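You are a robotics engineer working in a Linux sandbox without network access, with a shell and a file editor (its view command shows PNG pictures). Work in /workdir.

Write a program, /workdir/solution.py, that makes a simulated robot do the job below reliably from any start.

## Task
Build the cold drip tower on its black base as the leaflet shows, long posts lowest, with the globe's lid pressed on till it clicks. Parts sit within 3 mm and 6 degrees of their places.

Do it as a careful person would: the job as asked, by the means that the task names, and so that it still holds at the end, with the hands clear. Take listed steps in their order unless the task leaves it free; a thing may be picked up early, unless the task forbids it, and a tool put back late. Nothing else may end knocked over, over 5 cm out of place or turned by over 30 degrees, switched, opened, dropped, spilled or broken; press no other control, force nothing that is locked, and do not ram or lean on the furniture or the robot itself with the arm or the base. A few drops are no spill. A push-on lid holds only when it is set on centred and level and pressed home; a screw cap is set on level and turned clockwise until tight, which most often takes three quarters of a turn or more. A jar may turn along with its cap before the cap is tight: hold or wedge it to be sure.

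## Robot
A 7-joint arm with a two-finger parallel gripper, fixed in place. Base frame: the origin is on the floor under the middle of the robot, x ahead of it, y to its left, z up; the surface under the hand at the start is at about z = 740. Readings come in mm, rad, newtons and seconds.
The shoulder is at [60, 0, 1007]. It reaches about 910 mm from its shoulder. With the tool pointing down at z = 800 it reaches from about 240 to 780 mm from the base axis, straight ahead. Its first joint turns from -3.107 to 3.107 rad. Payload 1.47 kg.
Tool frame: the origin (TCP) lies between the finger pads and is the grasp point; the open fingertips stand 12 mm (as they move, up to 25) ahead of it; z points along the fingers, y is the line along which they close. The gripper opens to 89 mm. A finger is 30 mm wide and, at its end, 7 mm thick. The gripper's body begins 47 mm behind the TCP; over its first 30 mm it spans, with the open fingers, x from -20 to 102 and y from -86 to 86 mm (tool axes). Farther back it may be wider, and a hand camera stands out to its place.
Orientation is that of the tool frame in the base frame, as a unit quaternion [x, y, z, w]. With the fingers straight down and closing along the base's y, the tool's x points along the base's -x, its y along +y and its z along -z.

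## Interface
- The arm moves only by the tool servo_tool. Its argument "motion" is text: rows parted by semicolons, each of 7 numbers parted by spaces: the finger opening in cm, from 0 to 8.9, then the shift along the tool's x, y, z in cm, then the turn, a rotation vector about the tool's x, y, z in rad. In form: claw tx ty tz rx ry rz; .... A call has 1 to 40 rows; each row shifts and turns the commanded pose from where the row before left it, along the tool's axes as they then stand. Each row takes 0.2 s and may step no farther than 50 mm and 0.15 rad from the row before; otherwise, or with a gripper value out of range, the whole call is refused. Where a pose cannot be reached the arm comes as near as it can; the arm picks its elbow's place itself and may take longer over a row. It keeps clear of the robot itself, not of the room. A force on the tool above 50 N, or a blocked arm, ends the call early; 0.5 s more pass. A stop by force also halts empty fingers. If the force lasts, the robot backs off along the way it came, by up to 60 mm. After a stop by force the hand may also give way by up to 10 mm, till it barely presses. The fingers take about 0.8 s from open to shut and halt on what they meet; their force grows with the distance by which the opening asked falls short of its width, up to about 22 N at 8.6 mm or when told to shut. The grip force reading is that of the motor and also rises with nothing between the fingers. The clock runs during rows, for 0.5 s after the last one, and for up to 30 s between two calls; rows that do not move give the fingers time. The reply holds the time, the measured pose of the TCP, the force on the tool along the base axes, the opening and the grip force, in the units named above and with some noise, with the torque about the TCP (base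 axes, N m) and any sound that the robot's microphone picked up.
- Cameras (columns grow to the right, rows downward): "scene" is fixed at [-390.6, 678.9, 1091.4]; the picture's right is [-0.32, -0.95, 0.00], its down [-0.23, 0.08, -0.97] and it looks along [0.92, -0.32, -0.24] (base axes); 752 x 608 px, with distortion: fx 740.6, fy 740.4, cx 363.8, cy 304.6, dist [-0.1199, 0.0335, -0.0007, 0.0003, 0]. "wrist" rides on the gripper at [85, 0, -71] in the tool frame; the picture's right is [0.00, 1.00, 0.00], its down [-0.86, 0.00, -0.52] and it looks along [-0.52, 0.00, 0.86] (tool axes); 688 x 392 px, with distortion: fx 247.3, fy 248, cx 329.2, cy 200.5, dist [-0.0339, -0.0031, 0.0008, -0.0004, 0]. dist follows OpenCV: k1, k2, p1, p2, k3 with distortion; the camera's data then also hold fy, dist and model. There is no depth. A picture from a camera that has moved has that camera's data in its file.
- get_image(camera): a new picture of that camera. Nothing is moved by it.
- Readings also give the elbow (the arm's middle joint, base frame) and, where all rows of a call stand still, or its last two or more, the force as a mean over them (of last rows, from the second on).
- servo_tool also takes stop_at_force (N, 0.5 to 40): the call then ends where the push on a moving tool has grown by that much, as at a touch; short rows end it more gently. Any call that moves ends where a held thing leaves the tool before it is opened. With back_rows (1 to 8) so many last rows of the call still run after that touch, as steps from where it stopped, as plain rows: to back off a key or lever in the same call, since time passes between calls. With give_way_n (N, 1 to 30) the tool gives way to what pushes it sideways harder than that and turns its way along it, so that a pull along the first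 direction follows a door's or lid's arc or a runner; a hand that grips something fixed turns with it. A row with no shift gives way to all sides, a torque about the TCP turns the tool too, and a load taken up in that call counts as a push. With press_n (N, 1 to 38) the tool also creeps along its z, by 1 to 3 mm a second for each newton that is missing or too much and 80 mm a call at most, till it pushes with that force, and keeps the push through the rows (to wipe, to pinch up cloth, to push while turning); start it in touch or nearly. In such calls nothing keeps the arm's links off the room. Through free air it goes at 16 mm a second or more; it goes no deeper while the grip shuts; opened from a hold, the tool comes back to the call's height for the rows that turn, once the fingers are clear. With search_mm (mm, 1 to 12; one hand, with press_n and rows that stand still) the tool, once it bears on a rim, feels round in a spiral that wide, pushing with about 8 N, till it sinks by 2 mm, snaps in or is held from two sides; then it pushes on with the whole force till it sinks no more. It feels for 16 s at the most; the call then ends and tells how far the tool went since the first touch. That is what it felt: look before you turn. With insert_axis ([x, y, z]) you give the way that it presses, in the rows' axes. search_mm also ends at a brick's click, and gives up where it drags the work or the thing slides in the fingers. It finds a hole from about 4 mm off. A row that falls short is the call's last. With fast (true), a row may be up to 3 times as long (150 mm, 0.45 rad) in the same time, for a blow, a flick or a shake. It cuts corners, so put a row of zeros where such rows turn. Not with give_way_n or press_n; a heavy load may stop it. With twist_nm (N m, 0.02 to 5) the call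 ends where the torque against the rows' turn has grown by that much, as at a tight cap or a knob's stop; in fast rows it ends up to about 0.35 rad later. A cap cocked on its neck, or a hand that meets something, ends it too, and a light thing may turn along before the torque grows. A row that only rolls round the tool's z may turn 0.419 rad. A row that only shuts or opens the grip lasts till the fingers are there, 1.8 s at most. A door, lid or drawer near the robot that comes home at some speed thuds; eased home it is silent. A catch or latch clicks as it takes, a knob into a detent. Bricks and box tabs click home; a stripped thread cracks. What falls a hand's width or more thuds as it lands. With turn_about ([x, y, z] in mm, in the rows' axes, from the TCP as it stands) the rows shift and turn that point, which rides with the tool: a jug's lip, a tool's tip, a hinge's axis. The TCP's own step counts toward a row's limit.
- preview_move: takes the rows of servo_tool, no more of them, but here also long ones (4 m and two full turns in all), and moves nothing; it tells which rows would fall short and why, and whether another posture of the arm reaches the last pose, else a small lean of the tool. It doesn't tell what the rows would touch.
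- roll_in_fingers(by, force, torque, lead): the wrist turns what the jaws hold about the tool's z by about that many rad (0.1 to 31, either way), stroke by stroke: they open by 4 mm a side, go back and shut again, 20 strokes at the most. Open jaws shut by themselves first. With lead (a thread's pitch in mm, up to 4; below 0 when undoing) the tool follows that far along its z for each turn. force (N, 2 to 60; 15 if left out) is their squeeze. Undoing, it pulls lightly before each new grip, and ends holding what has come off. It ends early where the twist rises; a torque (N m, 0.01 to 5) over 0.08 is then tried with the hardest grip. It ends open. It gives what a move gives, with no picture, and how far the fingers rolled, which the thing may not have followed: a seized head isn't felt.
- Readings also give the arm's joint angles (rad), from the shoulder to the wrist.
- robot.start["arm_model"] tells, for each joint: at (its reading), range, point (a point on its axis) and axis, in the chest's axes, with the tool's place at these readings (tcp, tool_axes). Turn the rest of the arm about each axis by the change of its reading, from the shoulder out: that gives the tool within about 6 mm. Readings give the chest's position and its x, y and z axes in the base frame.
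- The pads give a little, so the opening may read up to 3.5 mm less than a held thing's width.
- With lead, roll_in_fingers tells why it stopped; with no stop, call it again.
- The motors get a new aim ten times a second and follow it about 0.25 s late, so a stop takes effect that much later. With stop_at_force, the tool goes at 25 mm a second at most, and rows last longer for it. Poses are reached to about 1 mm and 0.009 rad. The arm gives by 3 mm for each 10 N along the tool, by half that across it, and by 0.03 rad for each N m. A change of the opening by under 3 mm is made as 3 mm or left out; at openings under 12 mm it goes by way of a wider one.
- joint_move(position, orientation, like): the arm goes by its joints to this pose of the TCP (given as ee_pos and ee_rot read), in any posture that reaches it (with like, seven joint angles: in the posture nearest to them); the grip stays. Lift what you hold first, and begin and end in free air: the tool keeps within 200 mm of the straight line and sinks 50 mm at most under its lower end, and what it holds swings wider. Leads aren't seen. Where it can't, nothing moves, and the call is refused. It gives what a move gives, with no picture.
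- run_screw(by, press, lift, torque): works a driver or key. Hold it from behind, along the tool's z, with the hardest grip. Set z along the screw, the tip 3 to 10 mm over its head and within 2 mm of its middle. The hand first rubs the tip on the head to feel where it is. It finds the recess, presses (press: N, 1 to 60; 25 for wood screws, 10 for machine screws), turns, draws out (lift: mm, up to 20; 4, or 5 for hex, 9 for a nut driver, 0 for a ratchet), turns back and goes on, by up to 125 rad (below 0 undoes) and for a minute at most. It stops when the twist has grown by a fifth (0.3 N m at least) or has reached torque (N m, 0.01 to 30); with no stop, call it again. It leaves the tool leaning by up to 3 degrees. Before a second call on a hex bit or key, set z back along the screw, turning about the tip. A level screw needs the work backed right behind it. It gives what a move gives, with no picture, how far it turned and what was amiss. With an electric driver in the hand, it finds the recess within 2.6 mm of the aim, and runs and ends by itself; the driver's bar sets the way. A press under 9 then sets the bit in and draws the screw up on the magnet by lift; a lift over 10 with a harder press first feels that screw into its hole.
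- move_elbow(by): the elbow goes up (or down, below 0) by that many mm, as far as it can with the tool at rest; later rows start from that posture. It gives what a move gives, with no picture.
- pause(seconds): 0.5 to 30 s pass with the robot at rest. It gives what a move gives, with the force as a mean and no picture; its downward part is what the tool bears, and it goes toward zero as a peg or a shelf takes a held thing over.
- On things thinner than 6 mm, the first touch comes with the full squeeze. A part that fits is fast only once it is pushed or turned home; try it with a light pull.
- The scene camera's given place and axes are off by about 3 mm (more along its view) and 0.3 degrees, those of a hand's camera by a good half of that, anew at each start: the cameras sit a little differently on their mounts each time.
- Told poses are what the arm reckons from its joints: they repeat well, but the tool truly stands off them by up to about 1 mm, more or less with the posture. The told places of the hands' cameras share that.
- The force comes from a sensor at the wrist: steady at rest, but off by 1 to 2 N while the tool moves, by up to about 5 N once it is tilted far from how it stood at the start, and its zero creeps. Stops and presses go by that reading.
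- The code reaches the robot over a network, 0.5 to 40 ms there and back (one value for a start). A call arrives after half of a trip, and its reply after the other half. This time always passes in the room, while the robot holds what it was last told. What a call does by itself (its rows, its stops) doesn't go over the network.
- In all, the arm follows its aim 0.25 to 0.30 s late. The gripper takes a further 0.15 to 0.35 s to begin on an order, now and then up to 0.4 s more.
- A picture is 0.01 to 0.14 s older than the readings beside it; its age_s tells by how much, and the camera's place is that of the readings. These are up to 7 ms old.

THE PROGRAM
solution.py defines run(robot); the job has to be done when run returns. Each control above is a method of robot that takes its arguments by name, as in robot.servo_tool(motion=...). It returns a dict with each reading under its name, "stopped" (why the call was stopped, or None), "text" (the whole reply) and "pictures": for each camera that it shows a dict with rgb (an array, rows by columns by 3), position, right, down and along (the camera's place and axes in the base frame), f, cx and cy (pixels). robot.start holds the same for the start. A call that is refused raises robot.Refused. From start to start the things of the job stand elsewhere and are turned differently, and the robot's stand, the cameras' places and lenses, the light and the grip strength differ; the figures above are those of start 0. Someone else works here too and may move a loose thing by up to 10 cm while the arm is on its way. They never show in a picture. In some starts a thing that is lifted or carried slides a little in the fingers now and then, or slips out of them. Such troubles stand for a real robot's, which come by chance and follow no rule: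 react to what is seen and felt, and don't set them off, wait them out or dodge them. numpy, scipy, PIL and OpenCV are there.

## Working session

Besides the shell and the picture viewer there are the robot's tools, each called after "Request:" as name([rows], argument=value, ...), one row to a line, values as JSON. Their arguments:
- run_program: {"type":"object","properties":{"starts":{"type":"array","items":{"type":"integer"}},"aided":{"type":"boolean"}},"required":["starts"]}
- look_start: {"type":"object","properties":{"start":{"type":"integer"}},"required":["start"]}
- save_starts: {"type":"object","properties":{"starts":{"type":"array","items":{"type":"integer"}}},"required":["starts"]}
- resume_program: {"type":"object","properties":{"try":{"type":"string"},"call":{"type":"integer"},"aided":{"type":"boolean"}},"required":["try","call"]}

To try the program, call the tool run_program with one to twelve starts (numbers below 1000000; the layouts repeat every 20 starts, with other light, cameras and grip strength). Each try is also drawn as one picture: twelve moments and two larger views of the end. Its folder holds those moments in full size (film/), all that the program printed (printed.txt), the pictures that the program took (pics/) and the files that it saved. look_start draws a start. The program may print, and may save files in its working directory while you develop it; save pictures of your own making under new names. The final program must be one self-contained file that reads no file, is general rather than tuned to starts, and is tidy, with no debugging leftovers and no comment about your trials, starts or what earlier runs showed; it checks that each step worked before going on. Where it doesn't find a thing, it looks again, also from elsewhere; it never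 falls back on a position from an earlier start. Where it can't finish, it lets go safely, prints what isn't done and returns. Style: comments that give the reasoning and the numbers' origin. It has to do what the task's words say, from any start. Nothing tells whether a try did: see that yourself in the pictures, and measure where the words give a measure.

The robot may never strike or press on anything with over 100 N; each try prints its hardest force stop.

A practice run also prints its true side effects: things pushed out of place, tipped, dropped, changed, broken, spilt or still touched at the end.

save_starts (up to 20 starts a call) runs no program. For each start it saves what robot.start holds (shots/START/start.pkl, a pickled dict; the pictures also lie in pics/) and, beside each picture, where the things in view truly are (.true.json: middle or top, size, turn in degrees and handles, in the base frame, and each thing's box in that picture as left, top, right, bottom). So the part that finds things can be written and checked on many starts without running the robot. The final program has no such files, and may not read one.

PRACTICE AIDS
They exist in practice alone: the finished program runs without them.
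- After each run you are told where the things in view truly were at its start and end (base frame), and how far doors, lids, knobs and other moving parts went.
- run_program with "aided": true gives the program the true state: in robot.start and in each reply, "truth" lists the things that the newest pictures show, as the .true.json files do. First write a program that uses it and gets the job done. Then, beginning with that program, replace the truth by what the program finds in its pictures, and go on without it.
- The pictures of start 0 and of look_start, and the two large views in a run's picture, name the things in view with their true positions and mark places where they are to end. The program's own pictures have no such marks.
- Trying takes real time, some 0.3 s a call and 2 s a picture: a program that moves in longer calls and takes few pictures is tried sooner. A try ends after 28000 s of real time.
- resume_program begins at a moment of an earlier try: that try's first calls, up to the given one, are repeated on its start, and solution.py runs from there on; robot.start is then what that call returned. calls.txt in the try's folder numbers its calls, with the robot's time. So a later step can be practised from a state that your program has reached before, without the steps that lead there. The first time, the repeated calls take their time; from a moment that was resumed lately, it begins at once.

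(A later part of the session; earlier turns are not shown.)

```bash
cd /workdir; wc -l src/*.py; cmp solution.py dev/final_018.py && echo same; cat src/00_head.py src/10_parts.py
```

```text
   63 src/00_head.py
  185 src/10_parts.py
  295 src/20_see.py
  304 src/30_find.py
  281 src/40_plan.py
  123 src/45_order.py
   91 src/50_arm.py
  524 src/60_job.py
 1866 total
same
"""Builds the cold drip tower in the leaflet's order.

The parts are found by their colours in the wrist camera's pictures and measured by fitting their
outlines. For each part a grasp is chosen that is in reach and clear of all else, both where the part
stands and at the tower. Each part is set down by touch and then checked by its depth and by sight.
Lengths are in mm, angles in rad and forces in N.
"""
import functools

import cv2
import numpy as np
from scipy import ndimage, signal
from scipy.spatial.transform import Rotation

BENCH = 740.0                              # height of the bench top, from the task
SHOULDER = np.array([60.0, 0.0, 1007.0])   # from the task
UP = np.array([0.0, 0.0, 1.0])


class Trouble(Exception):
    """A step did not work out; the text says what was seen or felt."""


def unit(v):
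    return v / np.maximum(np.linalg.norm(v, axis=-1, keepdims=True), 1e-9)


def turn(vector):
    return Rotation.from_rotvec(vector).as_matrix()


def turn_z(angle):
    return turn(np.multiply.outer(angle, UP))


def turn_between(a, b):
    """The shortest turn that takes direction a to direction b, as a rotation vector."""
    axis = np.cross(a, b)
    size = np.linalg.norm(axis)
    return axis / size * np.arctan2(size, a @ b) if size > 1e-9 else np.array([np.pi * (a @ b < 0), 0, 0])


def wrap(angle, period=2 * np.pi):
    return (angle + period / 2) % period - period / 2


def ramp(x, zero, one):
    return np.clip((x - zero) / (one - zero), 0, 1)


def level(angle):
    """The level direction at this angle from the x axis."""
    return np.stack([np.cos(angle), np.sin(angle), np.zeros_like(angle, float)], -1)


def flat_gap(a, b):
    return float(np.hypot(a[0] - b[0], a[1] - b[1]))


def without(things, *gone):
    return [thing for thing in things if thing not in gone]


# ------------------------------------------------------------------------------------------ the parts

class Shape:
    """A turned solid. Its cut lists (radius, height) corners, out from the middle of the foot, up the
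    outside and back in. A detail is a further (cut, stuff) that stands at each of the three post places.
    Below the height bare the solid is bare steel."""

    PAD, CELL = 80.0, 0.5

    def __init__(self, stuff, cut, detail=None, bare=0):
        self.stuff, self.bare, self.keyed = stuff, bare, detail is not None
        self.cut = np.array(cut, float)
        self.radius, self.height = self.cut.max(0)
        self.pieces = [(self.cut[self.cut[:, 1] >= bare], stuff, np.zeros(3))]
        if bare:
            self.pieces += [(self.cut[self.cut[:, 1] <= bare], 'steel', np.zeros(3))]
        if detail:
            self.pieces += [(np.array(detail[0], float), detail[1], place) for place in POST_PLACES]
        # A table of the signed distance over radius and height serves for sight lines and for clearances.
        grid = np.stack(np.meshgrid(np.arange(0, self.radius + self.PAD, self.CELL),
                                    np.arange(-self.PAD, self.height + self.PAD, self.CELL), indexing='ij'), -1)
        distance = np.full(grid.shape[:2], np.inf)
        inside = np.zeros(grid.shape[:2], bool)
        for a, b in zip(self.cut, np.roll(self.cut, -1, 0)):
            if (a[0] == 0 and b[0] == 0) or (a == b).all():
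                continue
            share = np.clip((grid - a) @ (b - a) / ((b - a) @ (b - a)), 0, 1)
            distance = np.minimum(distance, np.linalg.norm(grid - a - share[..., None] * (b - a), axis=-1))
            if a[1] != b[1]:
                crossing = a[0] + (grid[..., 1] - a[1]) * (b[0] - a[0]) / (b[1] - a[1])
                inside ^= ((a[1] > grid[..., 1]) != (b[1] > grid[..., 1])) & (crossing > grid[..., 0])
        self.table = np.where(inside, -distance, distance).astype(np.float32)

    def distance(self, points):
        """Signed distance of points given in the shape's own axes; far ones come out as PAD or more."""
        i = np.sqrt(points[..., 0] ** 2 + points[..., 1] ** 2) / self.CELL + 0.5
        j = (points[..., 2] + self.PAD) / self.CELL + 0.5
        return self.table[np.minimum(i, self.table.shape[0] - 1).astype(int),
                          np.clip(j, 0, self.table.shape[1] - 1).astype(int)]

    def skin(self, step):
        """Points about a step apart all over the surface."""
        rings = []
        for a, b in zip(self.cut[:-1], self.cut[1:]):
            for radius, height in np.linspace(a, b, int(np.linalg.norm(b - a) / step) + 2)[:-1]:
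                angles = np.linspace(0, 2 * np.pi, int(2 * np.pi * radius / step) + 1, endpoint=False)
                rings.append(radius * level(angles + height) + height * UP)
        return np.concatenate(rings)


class Block:
    """A box that stands on the middle of its foot, with 46 mm holes at these places in its top."""

    stuff = 'wood'

    def __init__(self, length, width, height, holes=()):
        self.pieces = [(np.array([(30.0, 0), (23, 0), (23, -10)]), None, place) for place in holes]
        self.half = np.array([length, width, height]) / 2
        self.radius, self.height = np.hypot(length, width) / 2, height

    def distance(self, points):
        x, y, z = np.moveaxis(np.abs(points - self.half[2] * UP) - self.half, -1, 0)
        outside = np.sqrt(np.maximum(x, 0) ** 2 + np.maximum(y, 0) ** 2 + np.maximum(z, 0) ** 2)
        return outside + np.minimum(np.maximum(np.maximum(x, y), z), 0)


def post_cut(body, length):
    return [(0, 0), (8.9, 0), (8.9, body), (4, body), (3.8, length - 1.5), (2.4, length), (0, length)]


# All sizes were measured on the parts of the kit. Hollows that no finger enters are left filled.
POST_PLACES = 56 * level(np.radians([0, 120, 240]))
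RACK_HOLES = np.array([[-45.0, 0, 34], [45.0, 0, 34]])
SHAPES = {
    'base': Shape('black', [(0, 0), (80, 0), (80, 13.2), (77.2, 16), (0, 16)],
                  ([(4, 16), (3.8, 26.5), (2.4, 28), (0, 28)], 'brass')),
    'carafe': Shape('glass', [(0, 0), (31, 0), (33.2, 7), (33, 35.4), (21.8, 54), (21.8, 74), (0, 74)]),
    'long post': Shape('brass', post_cut(96, 119)),
    'short post': Shape('brass', post_cut(70, 82)),
    'plate': Shape('walnut', [(22.5, 0), (70.8, 0), (71, 12), (22.5, 12), (22.5, 0)],
                   ([(8, 12), (4.5, 12), (4.5, 0)], None)),
    'cylinder': Shape('glass', [(0, 0), (3.6, 0), (3.8, 6), (21.2, 13.5), (21.3, 28), (26.8, 28), (27, 74),
                                (24.6, 74), (24.6, 31), (0, 31)]),
    'disc': Shape('steel', [(0, 0), (23, 0), (23.2, 3), (3, 3), (3, 23), (5.8, 23), (5.8, 35), (0, 35)]),
    'spreader': Shape('copper', [(0, 0), (23, 0), (23, 6), (27.5, 6), (27.9, 16), (0, 16)]),
    'globe': Shape('glass', [(0, 0), (3.8, 0), (4, 6), (20.5, 7), (21.4, 17), (27.6, 24.5), (32.5, 31.4), (35.8, 39.2),
                             (37.1, 47), (36, 57), (32.4, 67), (24.4, 76), (24.5, 96), (0, 96)]),
    'lid': Shape('walnut', [(4, 0), (21, 0), (21, 6), (25.5, 6), (25.8, 18), (4.3, 18), (4, 0)]),
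    'rod': Shape('brass', [(0, 0), (1, 0), (3, 5), (3, 82), (8.8, 82), (8.8, 96), (0, 96)], bare=82),
    'rod stand': Shape('wood', [(0, 0), (16, 0), (16, 8), (9.3, 8), (9, 48), (0, 48)]),
    'post stand': Shape('wood', [(0, 0), (38, 0), (38, 10), (4, 10), (4, 22), (0, 22)]),   # its share of the board
    'rack': Block(190, 85, 34, RACK_HOLES),
    'leaflet': Block(440, 10, 310),
}


class Thing:
    """A shape at a place: foot is the middle of its foot, and the columns of axes are its own axes."""

    def __init__(self, kind, foot, axes=None):
        self.kind, self.shape = kind, SHAPES[kind]
        self.foot = np.array(foot, float)
        self.axes = np.eye(3) if axes is None else np.array(axes, float)

    @property
    def axis(self):
        return self.axes[:, 2]

    @property
    def middle(self):
        return self.foot + self.axis * self.shape.height / 2

    @property
    def heart(self):
        """The middle of the part of it that has its colour."""
        return self.foot + self.axis * (self.shape.bare + self.shape.height) / 2

    @property
    def tilt(self):
        return float(np.arccos(np.clip(self.axis[2], -1, 1)))

    @property
    def yaw(self):
        return float(np.arctan2(self.axes[1, 0], self.axes[0, 0]))

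    @property
    def span(self):
        """Radius of a ball round the middle that holds all of the thing."""
        return float(np.hypot(self.shape.radius, self.shape.height / 2))

    def place(self, points):
        return self.foot + points @ self.axes.T

    def distance(self, points):
        return self.shape.distance((points - self.foot) @ self.axes)

    def shift(self, step):
        """Moves by step[:3] and turns about the middle by step[3:]."""
        middle = self.middle + step[:3]
        self.axes = turn(step[3:]) @ self.axes
        self.foot = middle - self.axis * self.shape.height / 2

    def copy(self, lift=0.0):
        return Thing(self.kind, self.foot + lift * UP, self.axes)


# ------------------------------------------------------------------------------------------- the hand

def fingertip(opening):
    """How far the fingertips stand ahead of the TCP; the fingers swing on links 54.7 mm long."""
    return float(np.sqrt(54.7 ** 2 - (opening / 2 - 9.5) ** 2) - 29.4)


def hand_blocks(opening):
    """The hand as blocks of 2 x 2 x 2 corners in tool axes, the two fingers' four blocks each coming first.
    Each is given by its x range and by (inner y, outer y, z) at its front and at its back."""
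    half, tip = opening / 2, fingertip(opening)
    elbow_y = np.interp(opening, [0, 18, 50, 89], [51, 59, 73, 86])
    elbow_z = tip - np.interp(opening, [0, 18, 50, 89], [60, 63, 73, 78])
    finger = [(-15, 15, (half, half + 7, tip), (half, half + 7, tip - 11)),
              (-15, 15, (half, half + 13, tip - 11), (half, half + 13, tip - 38)),
              (-17, 17, (half + 1, half + 20, tip - 38), (half + 1, half + 24, tip - 52)),
              (-17, 17, (half + 4, half + 24, tip - 45), (30, elbow_y, elbow_z))]
    finger += [(x0, x1, (-a[0], -a[1], a[2]), (-b[0], -b[1], b[2])) for x0, x1, a, b in finger]
    rest = [(-20, 20, (-elbow_y, elbow_y, min(elbow_z, -47)), (-60, 60, -100)),   # the links' roots
            (-26, 26, (-53, 53, -47), (-53, 53, -90)),                             # the body
            (-38, 38, (-53, 53, -90), (-45, 45, -175)),
            (-56, -30, (-15, 15, -78), (-15, 15, -120)),                           # its connector
            (77, 112, (-14, 14, -60), (-14, 14, -100)),                            # the camera
            (30, 100, (-14, 14, -95), (-14, 14, -150))]                            # and its bracket
    return np.array([[[[(x, end[side], end[2]) for side in (0, 1)] for end in (front, back)] for x in (x0, x1)]
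                     for x0, x1, front, back in finger + rest], float)


def block_skin(corners, step):
    """Points about a step apart on the faces of one such block."""
    points = corners
    for axis in range(3):
        low, high = np.take(points, 0, axis), np.take(points, 1, axis)
        points = np.linspace(low, high, int(np.linalg.norm(high - low, axis=-1).max() / step) + 2, axis=axis)
    outer = np.ones(points.shape[:3], bool)
    outer[1:-1, 1:-1, 1:-1] = False
    return points[outer]
```

```bash
cd /workdir; cat src/20_see.py
```

```text
# ------------------------------------------------------------------------------------------- pictures

class Camera:
    """What all pictures of one camera share: how it truly sits on its mount, and its view of the bench wood."""

    def __init__(self):
        self.offset = np.zeros(6)   # shift and turn from the told place, in the camera's own axes
        self.wood = None

    def wood_colour(self, logs):
        """The log colour of the bench wood. The tint holds for a whole run, the brightness does not."""
        logs = logs[::3, ::3].reshape(-1, 3)
        tint = np.c_[logs[:, 0] - logs[:, 1], logs[:, 1] - logs[:, 2]]
        middle, spread = ((0.19, 0.55), (0.16, 0.32)) if self.wood is None else (-np.diff(self.wood), (0.04, 0.07))
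        wood = logs[(np.abs(tint - middle) < spread).all(1) & (logs[:, 1] > np.log(70))]
        if len(wood) < 0.05 * len(logs):
            return np.log([170.0, 145.0, 98.0]) if self.wood is None else self.wood
        colour = np.median(wood, 0)
        return colour if self.wood is None else self.wood + np.mean(colour - self.wood)


class View:
    """One picture, with its colours taken relative to the bench wood so that the light drops out."""

    def __init__(self, picture, camera, hand=None):
        self.camera = camera
        self.told_place = np.array(picture['position'], float)
        self.told_axes = Rotation.from_matrix(np.c_[picture['right'], picture['down'], picture['along']]).as_matrix()
        self.focal = np.array([picture['f'], picture.get('fy', picture['f'])])
        self.centre = np.array([picture['cx'], picture['cy']])
        self.dist = np.array(picture.get('dist', [0] * 5), float)
        self.size = np.array(picture['rgb'].shape[1::-1])
        self.offset = None

        rgb = cv2.GaussianBlur(picture['rgb'].astype(np.float32), (0, 0), 0.7) + 4
        self.wood = camera.wood_colour(np.log(rgb))
        rgb /= np.exp(self.wood).astype(np.float32)
        # Edges are sought in mixes that are linear in the colour, so that blur does not shift them. Each mix
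        # is scaled by about twice what the wood's own grain gives: redness, warmth, lightness.
        self.mixes = rgb @ np.array([[1 / 0.03, -1.35 / 0.03, 0.35 / 0.03], [0, 1 / 0.08, -1 / 0.08],
                                     [0.33 / 0.15] * 3], np.float32).T
        # In log colours grey lies at a warmth of -0.31 from the wood, and redness is 0 for both of them.
        logs = np.log(rgb)
        light, warm = logs[..., 1], logs[..., 1] - logs[..., 2]
        red = logs[..., 0] - logs[..., 1] - 0.35 * warm
        grey = ramp(warm, -0.1, -0.2) * ramp(np.abs(red), 0.08, 0.04)
        # Glass is greener than the bench, whose warmer planks are a little green too, but never as green as paint.
        tint = red + np.interp(warm, [-0.25, -0.1, 0, 0.15], [0, -0.012, 0, 0.05])
        stuffs = {'glass': (ramp(tint, -0.015, -0.05) * ramp(red, -0.24, -0.18) * ramp(warm, 0.2, 0.1)
                            * ramp(light, -1.1, -0.8)),
                  'walnut': ramp(red, 0.04, 0.1) * ramp(red, 0.34, 0.26) * ramp(light, -0.05, -0.25),
                  'copper': ramp(red, 0.16, 0.3),
                  'brass': ramp(warm, 0.18, 0.36) * ramp(red, 0.16, 0.08),
                  'steel': grey * ramp(light, -0.75, -0.55),
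                  'black': grey * ramp(light, -0.35, -0.55),
                  'wood': ramp(np.abs(red), 0.06, 0.035) * ramp(np.abs(warm), 0.17, 0.1) * ramp(light, -0.9, -0.6)}
        self.stuffs = {name: (255 * share).astype(np.uint8) for name, share in stuffs.items()}
        self.open = np.full(light.shape, 255, np.uint8)   # where the hand is not in the way
        if hand is not None:
            self.mask_hand(*hand)

    def mask_hand(self, tcp, tool, opening):
        for corners in hand_blocks(opening)[:10]:
            pixels, ahead = self.project(tcp + block_skin(corners, 8) @ tool.T, margin=-300)
            if ahead.sum() > 2:
                cv2.fillConvexPoly(self.open, cv2.convexHull(pixels[ahead].astype(np.int32)), 0)
        self.open = cv2.erode(self.open, np.ones((9, 9), np.uint8))

    def centre_on_fingers(self, tcp, tool, opening):
        """Shifts the camera sideways so that the fingers lie evenly about the tool's middle. What they hold is
        then seen where it is reckoned to be, and its seat is measured against that."""
        across = np.arange(-60, 60.1, 0.25)
        points = np.stack(np.broadcast_arrays(15.0, across, fingertip(opening) - np.arange(3, 36, 2)[:, None]), -1)
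        light = np.log(np.maximum(sample(self.mixes, self.project(tcp + points @ tool.T)[0])[..., 2], 0.1))
        slopes = np.diff(light, axis=1) * (np.abs(np.abs(across[1:]) - opening / 2 - 7) < 11)
        # An edge and its mirror image have opposite slopes, so folding them shows twice the middle's offset.
        folded = signal.fftconvolve(slopes, slopes, axes=1).sum(0)
        near = folded[len(folded) // 2 - 16:len(folded) // 2 + 17]
        self.camera.offset = self.camera.offset - [(np.argmin(near) - 16) * 0.25 / 2, 0, 0, 0, 0, 0]

    def pose(self):
        """The camera's place and axes with its mount's error taken out."""
        if self.offset is not self.camera.offset:
            self.offset = self.camera.offset
            self.corrected = self.told_place + self.told_axes @ self.offset[:3], self.told_axes @ turn(self.offset[3:])
        return self.corrected

    def project(self, points, margin=2):
        """The pixels of points, and which of them fall in the picture."""
        place, axes = self.pose()
        local = ((points - place) @ axes).astype(np.float32)
        depth = np.maximum(local[..., 2], 1e-3)
        x, y = np.clip(local[..., 0] / depth, -3, 3), np.clip(local[..., 1] / depth, -3, 3)
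        k1, k2, p1, p2, k3 = self.dist.tolist()
        r2 = x * x + y * y
        gain = 1 + r2 * (k1 + r2 * (k2 + r2 * k3))
        u = (x * gain + 2 * p1 * x * y + p2 * (r2 + 2 * x * x)) * float(self.focal[0]) + float(self.centre[0])
        v = (y * gain + p1 * (r2 + 2 * y * y) + 2 * p2 * x * y) * float(self.focal[1]) + float(self.centre[1])
        # Far off the axis the lens model folds back into the picture, hence the bound on r2.
        last_u, last_v = self.size - 1 - margin
        seen = (r2 < 4) & (u > margin) & (v > margin) & (u < last_u) & (v < last_v)
        return np.stack([u, v], -1), seen

    def shows(self, points):
        """Which of the points are in the picture and not behind the hand."""
        pixels, seen = self.project(points)
        return seen & (sample(self.open, pixels) > 200)

    def silhouette(self, thing, from_height=0):
        """Where in the picture a turned thing is, as a mask of zeros and ones."""
        mask = np.zeros(self.open.shape, np.uint8)
        cut = thing.shape.cut[thing.shape.cut[:, 1] >= from_height]
        rings = cut[:, None, :1] * level(np.linspace(0, 2 * np.pi, 24, endpoint=False)) + cut[:, None, 1:] * UP
        pixels, seen = self.project(thing.place(rings), margin=-300)
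        pixels = (pixels * 8).astype(np.int32)
        for i in np.flatnonzero(seen[:-1].all(1) & seen[1:].all(1)):
            cv2.fillConvexPoly(mask, cv2.convexHull(pixels[i:i + 2].reshape(-1, 2)), 1, shift=3)
        if cut[0, 0] > 10 and seen.all():   # what shows through a plate's hole
            ends = [cv2.fillConvexPoly(np.zeros_like(mask), pixels[i], 1, shift=3) for i in (0, -2)]
            mask[(ends[0] & ends[1]) > 0] = 0
        return mask

    def telling(self, stuff):
        """How much each pixel says on whether this stuff is there: glass shows its tint only before wood,
        and other stuffs lose theirs behind glass."""
        if stuff == 'glass':
            return cv2.min(cv2.add(self.stuffs['glass'], self.stuffs['wood']), self.open)
        return cv2.min(255 - self.stuffs['glass'] // 2, self.open)


def sample(layer, pixels):
    """Bilinear samples of a picture at an array of pixels of any shape."""
    flat = pixels.reshape(-1, 2)
    padded = np.zeros(((len(flat) // 1024 + 1) * 1024, 2), np.float32)
    padded[:len(flat)] = flat
    values = cv2.remap(layer, padded.reshape(-1, 1024, 2), None, cv2.INTER_LINEAR, borderMode=cv2.BORDER_REPLICATE)
    return values.reshape((-1,) + layer.shape[2:])[:len(flat)].reshape(pixels.shape[:-1] + layer.shape[2:])


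# ----------------------------------------------------------------------------------- fitting outlines

def cut_outline(cut, eye, step):
    """Edge points of one turned piece as seen from eye, in its own axes: the points, the edge's direction,
    the way out of the solid, and whether the edge is a border against the background or only a crease."""
    runs = np.diff(cut, axis=0)
    normals = unit(runs[:, ::-1] * [1, -1])
    away, bearing = max(np.hypot(eye[0], eye[1]), 1e-6), np.arctan2(eye[1], eye[0])
    found = []
    for (radius, height), before, after in zip(cut[1:-1], normals[:-1], normals[1:]):
        bend = before[0] * after[1] - before[1] * after[0]
        if radius == 0 or bend <= 0:
            continue
        out = level(np.linspace(0, 2 * np.pi, max(10, int(2 * np.pi * radius / step)), endpoint=False))
        facing = [n[0] * (out @ eye - radius) + n[1] * (eye[2] - height) > 0 for n in (before, after)]
        border = facing[0] != facing[1]
        keep = border | (facing[0] & facing[1] & (bend > 0.9))
        both, out = before + after, out[keep]
        found.append((radius * out + height * UP, np.cross(UP, out), both[0] * out + both[1] * UP, border[keep]))
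    for start, run, normal in zip(cut, runs, normals):
        if normal[0] < 0.05:
            continue
        cosine = (start[0] - normal[1] * (eye[2] - start[1]) / normal[0]) / away
        count = int(np.linalg.norm(run) / step)
        if abs(cosine) < 1 and count:
            radii, heights = (start + (np.arange(count)[:, None] + 0.5) / count * run).T
            for out in level(bearing + np.array([1, -1]) * np.arccos(cosine)):
                found.append((np.outer(radii, out) + np.outer(heights, UP),
                              np.tile(run[0] * out + run[1] * UP, (count, 1)),
                              np.tile(normal[0] * out + normal[1] * UP, (count, 1)), np.ones(count, bool)))
    return [np.concatenate(column) for column in zip(*found)] if found else None


def hidden(points, eye, things):
    """Which of the points lie behind one of the things."""
    lengths = np.linalg.norm(eye - points, axis=1)
    ways = (eye - points) / lengths[:, None]
    blocked = np.zeros(len(points), bool)
    for thing in things:
        nearest = np.einsum('ij,ij->i', thing.middle - points, ways)
        inside = thing.span ** 2 - np.sum((thing.middle - points) ** 2, 1) + nearest ** 2
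        rays = np.flatnonzero((inside > 0) & (nearest > -thing.span) & ~blocked)
        if len(rays):
            chord = np.sqrt(inside[rays])
            first, last = np.maximum(nearest[rays] - chord, 1), np.clip(nearest[rays] + chord, 1, lengths[rays])
            along = np.linspace(first, last, 40, axis=1)
            blocked[rays] = thing.distance(points[rays, None] + along[..., None] * ways[rays, None]).min(1) < -0.3
    return blocked


class Edges:
    """For one thing in one view: the points of its outline, and the picture's edges across each of them."""

    def __init__(self, thing, view, others, reach):
        eye = view.pose()[0]
        scale = np.linalg.norm(thing.middle - eye) / view.focal[0]
        blockers = [thing] + [other for other in others if other is not thing and other.shape.stuff != 'glass']
        parts = []
        for cut, stuff, place in thing.shape.pieces:
            found = cut_outline(cut, (eye - thing.foot) @ thing.axes - place, max(3.5 * scale, 2.0))
            if found is not None:
                parts.append(self.search(thing, view, stuff, thing.place(found[0] + place), found[1] @ thing.axes.T,
                                         found[2] @ thing.axes.T, found[3], blockers, reach))
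        self.points, self.across, self.pixel, self.offsets, self.strengths = (np.concatenate(c) for c in zip(*parts))

    @staticmethod
    def search(thing, view, stuff, points, along, outward, border, blockers, reach):
        eye, axes = view.pose()
        sight = points - eye
        across = unit(np.cross(along, sight))
        across *= np.sign(np.einsum('ij,ij->i', across, outward))[:, None]
        keep = view.shows(points)
        keep[keep] = ~hidden(points[keep] + 0.6 * (across + unit(outward))[keep], eye, blockers)
        points, across, sight, border = points[keep], across[keep], sight[keep], border[keep]
        # Half-pixel steps across the edge, each the mean of three samples along it.
        pixel = (sight @ axes[:, 2]) / view.focal[0]
        steps = np.arange(-2 * reach - 5, 2 * reach + 6) / 2
        lines = points[:, None] + steps[:, None] * (pixel[:, None] * across)[:, None]
        beside = (pixel[:, None] * unit(np.cross(sight, across)))[:, None]
        pixels = view.project(np.stack([lines - 1.2 * beside, lines, lines + 1.2 * beside]))[0]
        mixes = sample(view.mixes, pixels).mean(0)
        change = mixes[:, 4:] - mixes[:, :-4]
        if stuff == 'glass':
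            # Glass makes whatever lies behind it greener, so only a rise in redness outward counts in full.
            change[..., 0] *= np.where(border[:, None] & (change[..., 0] < 0), 0.3, 1.3)
        slope = np.linalg.norm(change, axis=-1)[:, 2:-2]
        before, here, after = slope[:, :-2], slope[:, 1:-1], slope[:, 2:]
        peak = (here > before) & (here >= after) & (sample(view.open, pixels[1])[:, 5:-5] > 200)
        offsets = steps[5:-5] + 0.25 * peak * (before - after) / np.minimum(before - 2 * here + after, -1e-6)
        strengths = peak * here ** 3 / (here ** 3 + 1.0)
        if stuff is not None:
            # An edge counts for more where the part's own colour ends at it.
            share = sample(view.stuffs[stuff], pixels).mean(0) / 255
            ends = np.clip(0.45 + 0.55 * (share[:, :-10] - share[:, 10:]) + 0.2 * share[:, :-10], 0.1, 1)
            strengths *= np.where(border[:, None], ends, 0.3)
        else:
            strengths *= 0.6
        return points, across, pixel, offsets, strengths

    def rates(self, pivot):
        """How many pixels each point moves across its edge for a shift, and for a turn about the pivot."""
        return np.c_[self.across, np.cross(self.points - pivot, self.across)] / self.pixel[:, None]

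    def pull(self, moved, window):
        """Each point's miss to the edges within about a window of it, and how sure that is."""
        miss = self.offsets - moved[:, None]
        weights = self.strengths * np.exp(-0.5 * (miss / window) ** 2)
        total = weights.sum(1)
        return (weights * miss).sum(1) / (total + 1e-9), np.minimum(total, 1)


def freedom(sideways=0.0, upward=0.0, tilt=0.0, yaw=0.0):
    """The motions that a fit may make, as columns scaled by how far off each is likely to be."""
    spreads = np.array([sideways, sideways, upward, tilt, tilt, yaw])
    return np.diag(spreads)[:, spreads > 0]


def fit(jobs, views, others, reaches=(8, 4, 3), mount=None):
    """Moves each (thing, freedom) of jobs so that its outline falls on the edges in the views. With mount,
    a freedom too, the views' camera is corrected as well. Gives each thing's share of outline on an edge."""
    sizes = [free.shape[1] for _, free in jobs] + [0 if mount is None else mount.shape[1]]
    slots = np.split(np.arange(sum(sizes)), np.cumsum(sizes)[:-1])
    total = np.zeros(sum(sizes))
    for reach in reaches:
        terms = []
        for index, (thing, free) in enumerate(jobs):
            for view in views:
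                if not view.project(thing.middle, margin=-40)[1]:
                    continue
                edges = Edges(thing, view, others, reach)
                rates = np.zeros((len(edges.points), len(total)))
                rates[:, slots[index]] = edges.rates(thing.middle) @ free
                if mount is not None:
                    eye, axes = view.pose()
                    rates[:, slots[-1]] = -edges.rates(eye) @ np.kron(np.eye(2), axes) @ mount
                terms.append((index, edges, rates))
        step = np.zeros(len(total))
        for window in np.geomspace(reach / 2, 0.8, 6):
            # Neighbouring points err together, so each counts as if it were good to 2 pixels only.
            normal, right = 4 * np.eye(len(total)), -4 * (total + step)
            for _, edges, rates in terms:
                miss, sure = edges.pull(rates @ step, window)
                normal += (rates.T * sure) @ rates
                right += (rates.T * sure) @ miss
            step += np.linalg.solve(normal, right)
        total += step
        for (thing, free), slot in zip(jobs, slots):
            thing.shift(free @ step[slot])
        if mount is not None:
            views[0].camera.offset = views[0].camera.offset + mount @ step[slots[-1]]
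    support = np.zeros((len(jobs), 2))
    for index, edges, rates in terms:
        support[index] += edges.pull(rates @ step, 1.0)[1].sum(), len(rates)
    return support[:, 0] / np.maximum(support[:, 1], 20)
```

```bash
cd /workdir; cat src/30_find.py
```

```text
# ------------------------------------------------------------------------------------- finding things

CELL = 4.0   # of the maps of the bench

# How each kind can come to rest, as (tilt in degrees, height of its lowest point over the bench). Posts stand
# on a 10 mm board, the rod 6 mm up in its stand, and glass may sit in the rack, on a plate or lean on something.
RESTS = {
    'base': [(0, 0)], 'plate': [(0, 0)],
    'long post': [(0, 10)], 'short post': [(0, 10)], 'rod': [(0, 6)],
    'lid': [(0, 0)], 'spreader': [(0, 0)], 'disc': [(0, 0)],
    'carafe': [(0, 0), (90, 0)],
    'cylinder': [(0, 0), (0, 6), (25, 0), (70, 0)],
    'globe': [(0, 0), (0, 13), (25, 0), (59, 0)],
}
# The further rests of parts that have been dropped or knocked: on their sides, leaning on an edge, or on top of
# the posts' board or a plate (10 and 12 mm high) or the rack (34 mm).
FALLEN = {
    'plate': [(20, 0), (45, 0), (70, 0)],
    'long post': [(0, 0), (90, 0), (90, 11), (70, 0), (110, 0)],
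    'short post': [(0, 0), (90, 0), (90, 11), (70, 0), (110, 0)],
    'rod': [(86, 0), (86, 11)],
    'lid': [(0, 11), (0, 34), (30, 0)], 'spreader': [(0, 11), (0, 34), (30, 0)], 'disc': [(0, 11), (0, 34), (119, 0)],
    'carafe': [(106, 0)], 'cylinder': [(90, 0)],
}


def vote(views, stuff, points):
    """The share of the views that show this stuff at each point."""
    yes, asked = np.zeros(points.shape[:-1]), np.full(points.shape[:-1], 0.1 * len(views))
    for view in views:
        pixels, seen = view.project(points)
        weight = seen * (sample(view.telling(stuff), pixels) / 255)
        yes += np.minimum(sample(view.stuffs[stuff], pixels) / 255, weight)
        asked += weight
    return yes / asked


def bench_map(centre, half):
    """A square grid of points on the bench."""
    steps = np.arange(-half, half + CELL / 2, CELL)
    x, y = np.meshgrid(centre[0] + steps, centre[1] + steps, indexing='ij')
    return np.stack([x, y, np.full_like(x, BENCH)], -1)


def peaks(score, apart, least, most):
    """The cells of a map's highest separate peaks."""
    tops = np.argwhere((score == ndimage.maximum_filter(score, 2 * int(apart / CELL) + 1)) & (score > least))
    return [tuple(cell) for cell in sorted(tops, key=lambda cell: -score[tuple(cell)])[:most]]


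def round_mean(layer, radius):
    size = 2 * int(radius / CELL) + 1
    disc = cv2.getStructuringElement(cv2.MORPH_ELLIPSE, (size, size)).astype(float)
    return cv2.filter2D(layer, -1, disc / disc.sum(), borderType=cv2.BORDER_CONSTANT)


def likeness(thing, views, others):
    """From 0 to 1, how well the thing's silhouette and the patch of its colour cover each other."""
    both, either = 0.0, 100.0
    for view in views:
        if not view.project(thing.middle)[1]:
            continue
        eye = view.pose()[0]
        away = np.linalg.norm(thing.heart - eye)
        own = view.silhouette(thing, thing.shape.bare)
        rim = cv2.dilate(own, np.ones((3, 3), np.uint8), iterations=int(7 * view.focal[0] / away) + 1)
        x, y, w, h = cv2.boundingRect(rim)
        box = np.s_[y:y + h, x:x + w]
        weight = view.telling(thing.shape.stuff)[box] / 255.0 * rim[box]
        for other in others:
            if other is thing or other.shape.stuff == 'wood':
                continue
            apart = np.linalg.norm(np.cross(unit(thing.middle - eye), other.middle - eye))
            if apart < other.span + thing.span * np.linalg.norm(other.middle - eye) / away:
                covered = view.silhouette(other, other.shape.bare)[box] > 0
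                if np.linalg.norm(other.middle - eye) < away and other.shape.stuff != 'glass':
                    weight[covered] = 0
                elif other.shape.stuff == thing.shape.stuff:
                    weight[covered & (own[box] == 0)] = 0
        colour = np.minimum(view.stuffs[thing.shape.stuff][box] / 255.0, weight)
        both += (colour * own[box]).sum()
        either += np.where(own[box], weight, colour).sum()
    return both / either


def presence(thing, views, others):
    """From 0 to 1, how well both the edges and the colours in the views speak for a thing just where it is."""
    outlines = [Edges(thing, view, others, 2) for view in views]
    sure = [edges.pull(np.zeros(len(edges.points)), 1.2)[1] for edges in outlines]
    return float(np.sqrt(sum(map(np.sum, sure)) / max(sum(map(len, sure)), 20) * likeness(thing, views, others)))


def overlaps(thing, other):
    """Whether two things would fill much of the same room."""
    if np.linalg.norm(thing.middle - other.middle) > thing.span + other.span:
        return False
    points = thing.shape.skin(8)
    if thing.shape.radius < 10:   # all the skin of a post can lie on that of another
        points = np.r_[points, points * [0, 0, 1]]
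    depth = -other.distance(thing.place(points)).min()
    return depth > min(7, other.shape.radius / 3) or np.linalg.norm(thing.middle - other.middle) < 15


def find_yaw(thing, views):
    """Turns a base or plate so that its three pins or holes fall where the ring through them changes colour."""
    angles = np.radians(np.arange(0, 360, 2))
    ring = thing.place(56 * level(angles) + (24 if thing.kind == 'base' else 12) * UP)
    change = np.zeros(len(angles))
    for view in views:
        seen = view.shows(ring)
        if seen.sum() > 40:
            mixes = sample(view.mixes, view.project(ring)[0])
            around = ndimage.median_filter(mixes, (15, 1), mode='wrap')
            change += seen * np.minimum(np.linalg.norm(mixes - around, axis=1), 3)
    change = ndimage.uniform_filter1d(change.reshape(3, -1).sum(0), 3, mode='wrap')
    thing.axes = thing.axes @ turn_z(angles[np.argmax(change)])


def find_shaft(rod, views, tilts):
    """Turns a rod about its knob to where a thin line of steel leaves that at one of these tilts, if there is one."""
    axes = np.array([turn(tilt * level(np.radians(np.arange(0, 360, 2)))) for tilt in tilts])
    knob = rod.heart
    steel = vote(views, 'steel', knob - np.arange(15, 80, 4)[:, None] * axes[:, :, None, :, 2]).mean(-1)
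    line = steel - ndimage.median_filter(steel, (1, 25), mode='wrap')   # broad grey, such as paper, drops out
    if line.max() > 0.3:
        rod.axes = axes[np.unravel_index(np.argmax(line), line.shape)]
        rod.foot += knob - rod.heart
    return line.max() > 0.3


def settle(thing, views, others, reaches=(8, 4, 3)):
    """Fits a thing that rests somewhere, and gives the share of its outline that lies on edges."""
    heights = BENCH + np.array([0] + [lift for tilt, lift in RESTS[thing.kind] if not tilt])
    yaw = 0.05 * thing.shape.keyed
    if thing.shape.stuff != 'glass' and thing.tilt < 0.1 and np.abs(heights - thing.foot[2]).min() < 0.5:
        return fit([(thing, freedom(5, 0, 0, yaw))], views, others, reaches)[0]
    support = fit([(thing, freedom(5, 3, 0.15, 0.2))], views, others, reaches)[0]
    if thing.tilt > 0.1:   # glass on its 8 mm spout falls over before it leans this far
        return support
    thing.shift(np.r_[0, 0, 0, turn_between(thing.axis, UP)])
    rest = heights[np.argmin(np.abs(heights - thing.foot[2]))]
    known = abs(rest - thing.foot[2]) < 5
    thing.foot[2] = rest if known else thing.foot[2]
    return fit([(thing, freedom(3, 0 if known else 2, 0, yaw))], views, others, (4, 3))[0]


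def rated(thing, views, others):
    """Fits a thing and gives it a score from 0 to 1."""
    thing.score = np.sqrt(settle(thing, views, others) * likeness(thing, views, others))
    return thing


def with_best_lean(glass, views, others):
    """The bulk of the globe or the cylinder, round a point 47 mm up, shows far better than the way it leans.
    So all leans about that point are tried, 10 degrees apart."""
    leans = [tilt * level(bearing) for tilt in np.radians(np.arange(10, 70, 10))
             for bearing in np.arange(0, 2 * np.pi, np.radians(10) / np.sin(tilt))]
    trials = [Thing(glass.kind, glass.foot + 47 * (glass.axis - axes[:, 2]), axes) for axes in turn(leans)]
    trial = rated(max(trials, key=lambda trial: likeness(trial, views, others)), views, others)
    return max(rated(glass, views, others), trial, key=lambda thing: thing.score)


def candidates(kind, rests, views, grid, allowed, others, most):
    """Fitted poses of this kind, each with a score, at so many of the spots that show its colour."""
    shape = SHAPES[kind]
    marks = shape.skin(shape.radius / 2.5)
    marks = marks[marks[:, 2] >= shape.bare]
    heart = marks.mean(0)
    marks = (marks[::len(marks) // 70 + 1] - heart) * 0.93
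    poses = []   # for each rest: the axes that it can have, and the height of the heart
    for tilt, lift in rests:
        axes = turn(np.radians(tilt) * level(np.linspace(0, 2 * np.pi, 16 if tilt else 1, endpoint=False)))
        poses.append((axes, BENCH + lift - ((shape.skin(5) - heart) @ axes[0].T)[:, 2].min()))
    score = np.zeros(allowed.shape)
    for height in {round(height / 10) * 10 for _, height in poses}:
        layer = np.zeros(allowed.shape)
        layer[allowed] = vote(views, shape.stuff, grid[allowed] + (height - BENCH) * UP)
        for other in others:
            if other.shape.stuff == shape.stuff:
                layer[other.distance(grid + (height - BENCH) * UP) < 4] = 0
        score = np.maximum(score, round_mean(layer, shape.radius))
    nudges = (bench_map([0, 0], 12) - BENCH * UP).reshape(-1, 3)
    found = []
    for cell in peaks(score * allowed, max(shape.radius, 20), 0.15, most):
        trials = []
        for axes, height in poses:
            hearts = grid[cell] + (height - BENCH) * UP + nudges[::1 if len(axes) == 1 else 2]
            shares = vote(views, shape.stuff, hearts[:, None, None] + marks @ axes.transpose(0, 2, 1)).mean(-1)
            best = shares.max(0)
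            bearings = np.flatnonzero((best >= np.roll(best, 1)) & (best >= np.roll(best, -1)))
            for j in bearings[np.argsort(-best[bearings])][:2]:
                trials.append((best[j], Thing(kind, hearts[np.argmax(shares[:, j])] - axes[j] @ heart, axes[j])))
        for share, thing in trials:
            if share > max(0.2, max(share for share, _ in trials) - 0.12):
                if shape.keyed:
                    settle(thing, views, others, (8,))
                    find_yaw(thing, views)
                if shape.bare and thing.tilt > 0.1 and not find_shaft(thing, views, [thing.tilt]):
                    continue
                found.append(rated(thing, views, others))
    return found


# Kinds that could be taken for one another are sought together. Large parts come before the small ones of the
# same colour, and glass, which is the faintest, comes last.
GROUPS = [['base'], ['plate'], ['long post', 'short post'], ['rod'], ['lid'], ['spreader'], ['disc'],
          ['carafe', 'cylinder', 'globe']]


def find_parts(wanted, views, grid, allowed, known, fallen=False, floor=0.0):
    """Finds the wanted kinds, each as often as it is listed, clear of the known things."""
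    bases = [thing for thing in known if thing.kind == 'base']

    def rank(thing):
        """The kit is laid out within about 450 mm of its base; what stands farther off may be other people's."""
        return thing.score * (1 - 0.4 * ramp(flat_gap(thing.foot, bases[0].foot), 480, 650) if bases else 1)

    found = []
    for group in GROUPS:
        missing = [kind for kind in wanted if kind in group]
        pool = []
        for kind in dict.fromkeys(missing):
            rests = [(tilt, floor + lift) for tilt, lift in RESTS[kind] + FALLEN.get(kind, []) * fallen]
            pool += candidates(kind, rests, views, grid, allowed, known + found, 2 * len(missing) + 2)
        for thing in sorted(pool, key=rank, reverse=True):
            if rank(thing) > 0.3 and thing.kind in missing and not any(
                    overlaps(thing, other) for other in known + found if other.shape.stuff != 'wood'):
                missing.remove(thing.kind)
                found.append(thing)
    return [with_best_lean(thing, views, without(known + found, thing)) if thing.kind == 'globe' else thing
            for thing in found]


def best_match(template, angles, allowed):
    """The score, cell and angle at which a template fits best. template(u, v, angle) gives pairs of a map and
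    its weights, for offsets u along and v across the angle."""
    offsets = bench_map([0, 0], 260) - BENCH * UP
    best = (-np.inf, None, None)
    for angle in angles:
        pairs = template(offsets @ level(angle), offsets @ level(angle + np.pi / 2), angle)
        score = sum(cv2.filter2D(np.float32(layer), -1, np.float32(weights), borderType=cv2.BORDER_CONSTANT)
                    for layer, weights in pairs)
        cell = np.unravel_index(np.argmax(np.where(allowed, score, -np.inf)), score.shape)
        best = max(best, (score[cell], cell, angle), key=lambda match: match[0])
    return best


def find_bench(views, grid):
    """The cells of the map that are on the bench: all that its largest patch of wood encloses."""
    wood = ndimage.binary_opening(round_mean(vote(views, 'wood', grid), 10) > 0.55, iterations=3)
    labels, count = ndimage.label(wood)
    if not count:
        return wood
    cells = np.argwhere(labels == 1 + np.argmax(np.bincount(labels.ravel())[1:]))
    return cv2.fillConvexPoly(np.zeros(wood.shape, np.uint8), cv2.convexHull(cells[:, ::-1].astype(np.int32)), 1) > 0


def find_leaflets(views, grid, bench):
    """Leaflets stand on a straight foot with white behind it and wood before it, and lean back by 30 degrees."""
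    wood = vote(views, 'wood', grid)
    white = ndimage.grey_closing(vote(views, 'steel', grid), 9) * (1 - wood)
    leaflets = []

    def template(u, v, _):
        along = np.abs(u) < 210
        behind, before = along & (v > 0) & (v < 50), along & (v < 0) & (v > -30)
        ends = (np.abs(np.abs(u) - 230) < 20) & (v > 0) & (v < 50)
        return [(white, (behind * 1.0 - before - ends) / behind.sum()), (wood, -1.0 * behind / behind.sum())]

    allowed = ndimage.binary_erosion(bench, iterations=8)   # the grey floor behind the bench's edge looks much the same
    for _ in range(2):
        score, cell, angle = best_match(template, np.radians(np.arange(0, 360, 5)), allowed)
        if score < 0.3:
            break
        score, cell, angle = best_match(template, angle + np.radians(np.arange(-3, 4)), allowed)
        leaflets.append(Thing('leaflet', grid[cell], turn_z(angle) @ turn([-np.radians(28), 0, 0])))
        allowed &= np.linalg.norm(grid - grid[cell], axis=-1) > 400
    return leaflets


def find_rack(views, grid, allowed):
    """The rack is wood on wood, so it is known by the edges of its top and of its two holes."""
    top = grid + SHAPES['rack'].height * UP
    slopes, count = np.zeros((2,) + allowed.shape), np.zeros(allowed.shape)
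    for view in views:
        pixels, seen = view.project(top)
        seen = ndimage.binary_erosion(seen & (sample(view.open, pixels) > 200))
        light = sample(view.mixes, pixels)[..., 2]
        slopes += seen * np.tanh(np.array(np.gradient(light)) / 0.6)
        count += seen
    slopes /= count + 1

    def template(u, v, angle):
        # The top is lighter than the shadow round it and in its holes.
        holes = np.hypot(np.abs(u) - 45, v) - 23
        lit = ramp(np.minimum(np.minimum(95 - np.abs(u), 42.5 - np.abs(v)), holes), -3, 3)
        weights = np.array(np.gradient(lit)) * np.where(holes < 10, 2, 1)
        return zip(slopes, weights / np.abs(weights).sum())

    score, cell, angle = best_match(template, np.radians(np.arange(0, 180, 5)), allowed)
    score, cell, angle = best_match(template, angle + np.radians(np.arange(-3, 4)), allowed)
    return [Thing('rack', grid[cell], turn_z(angle))] if score > 0.2 else []
```

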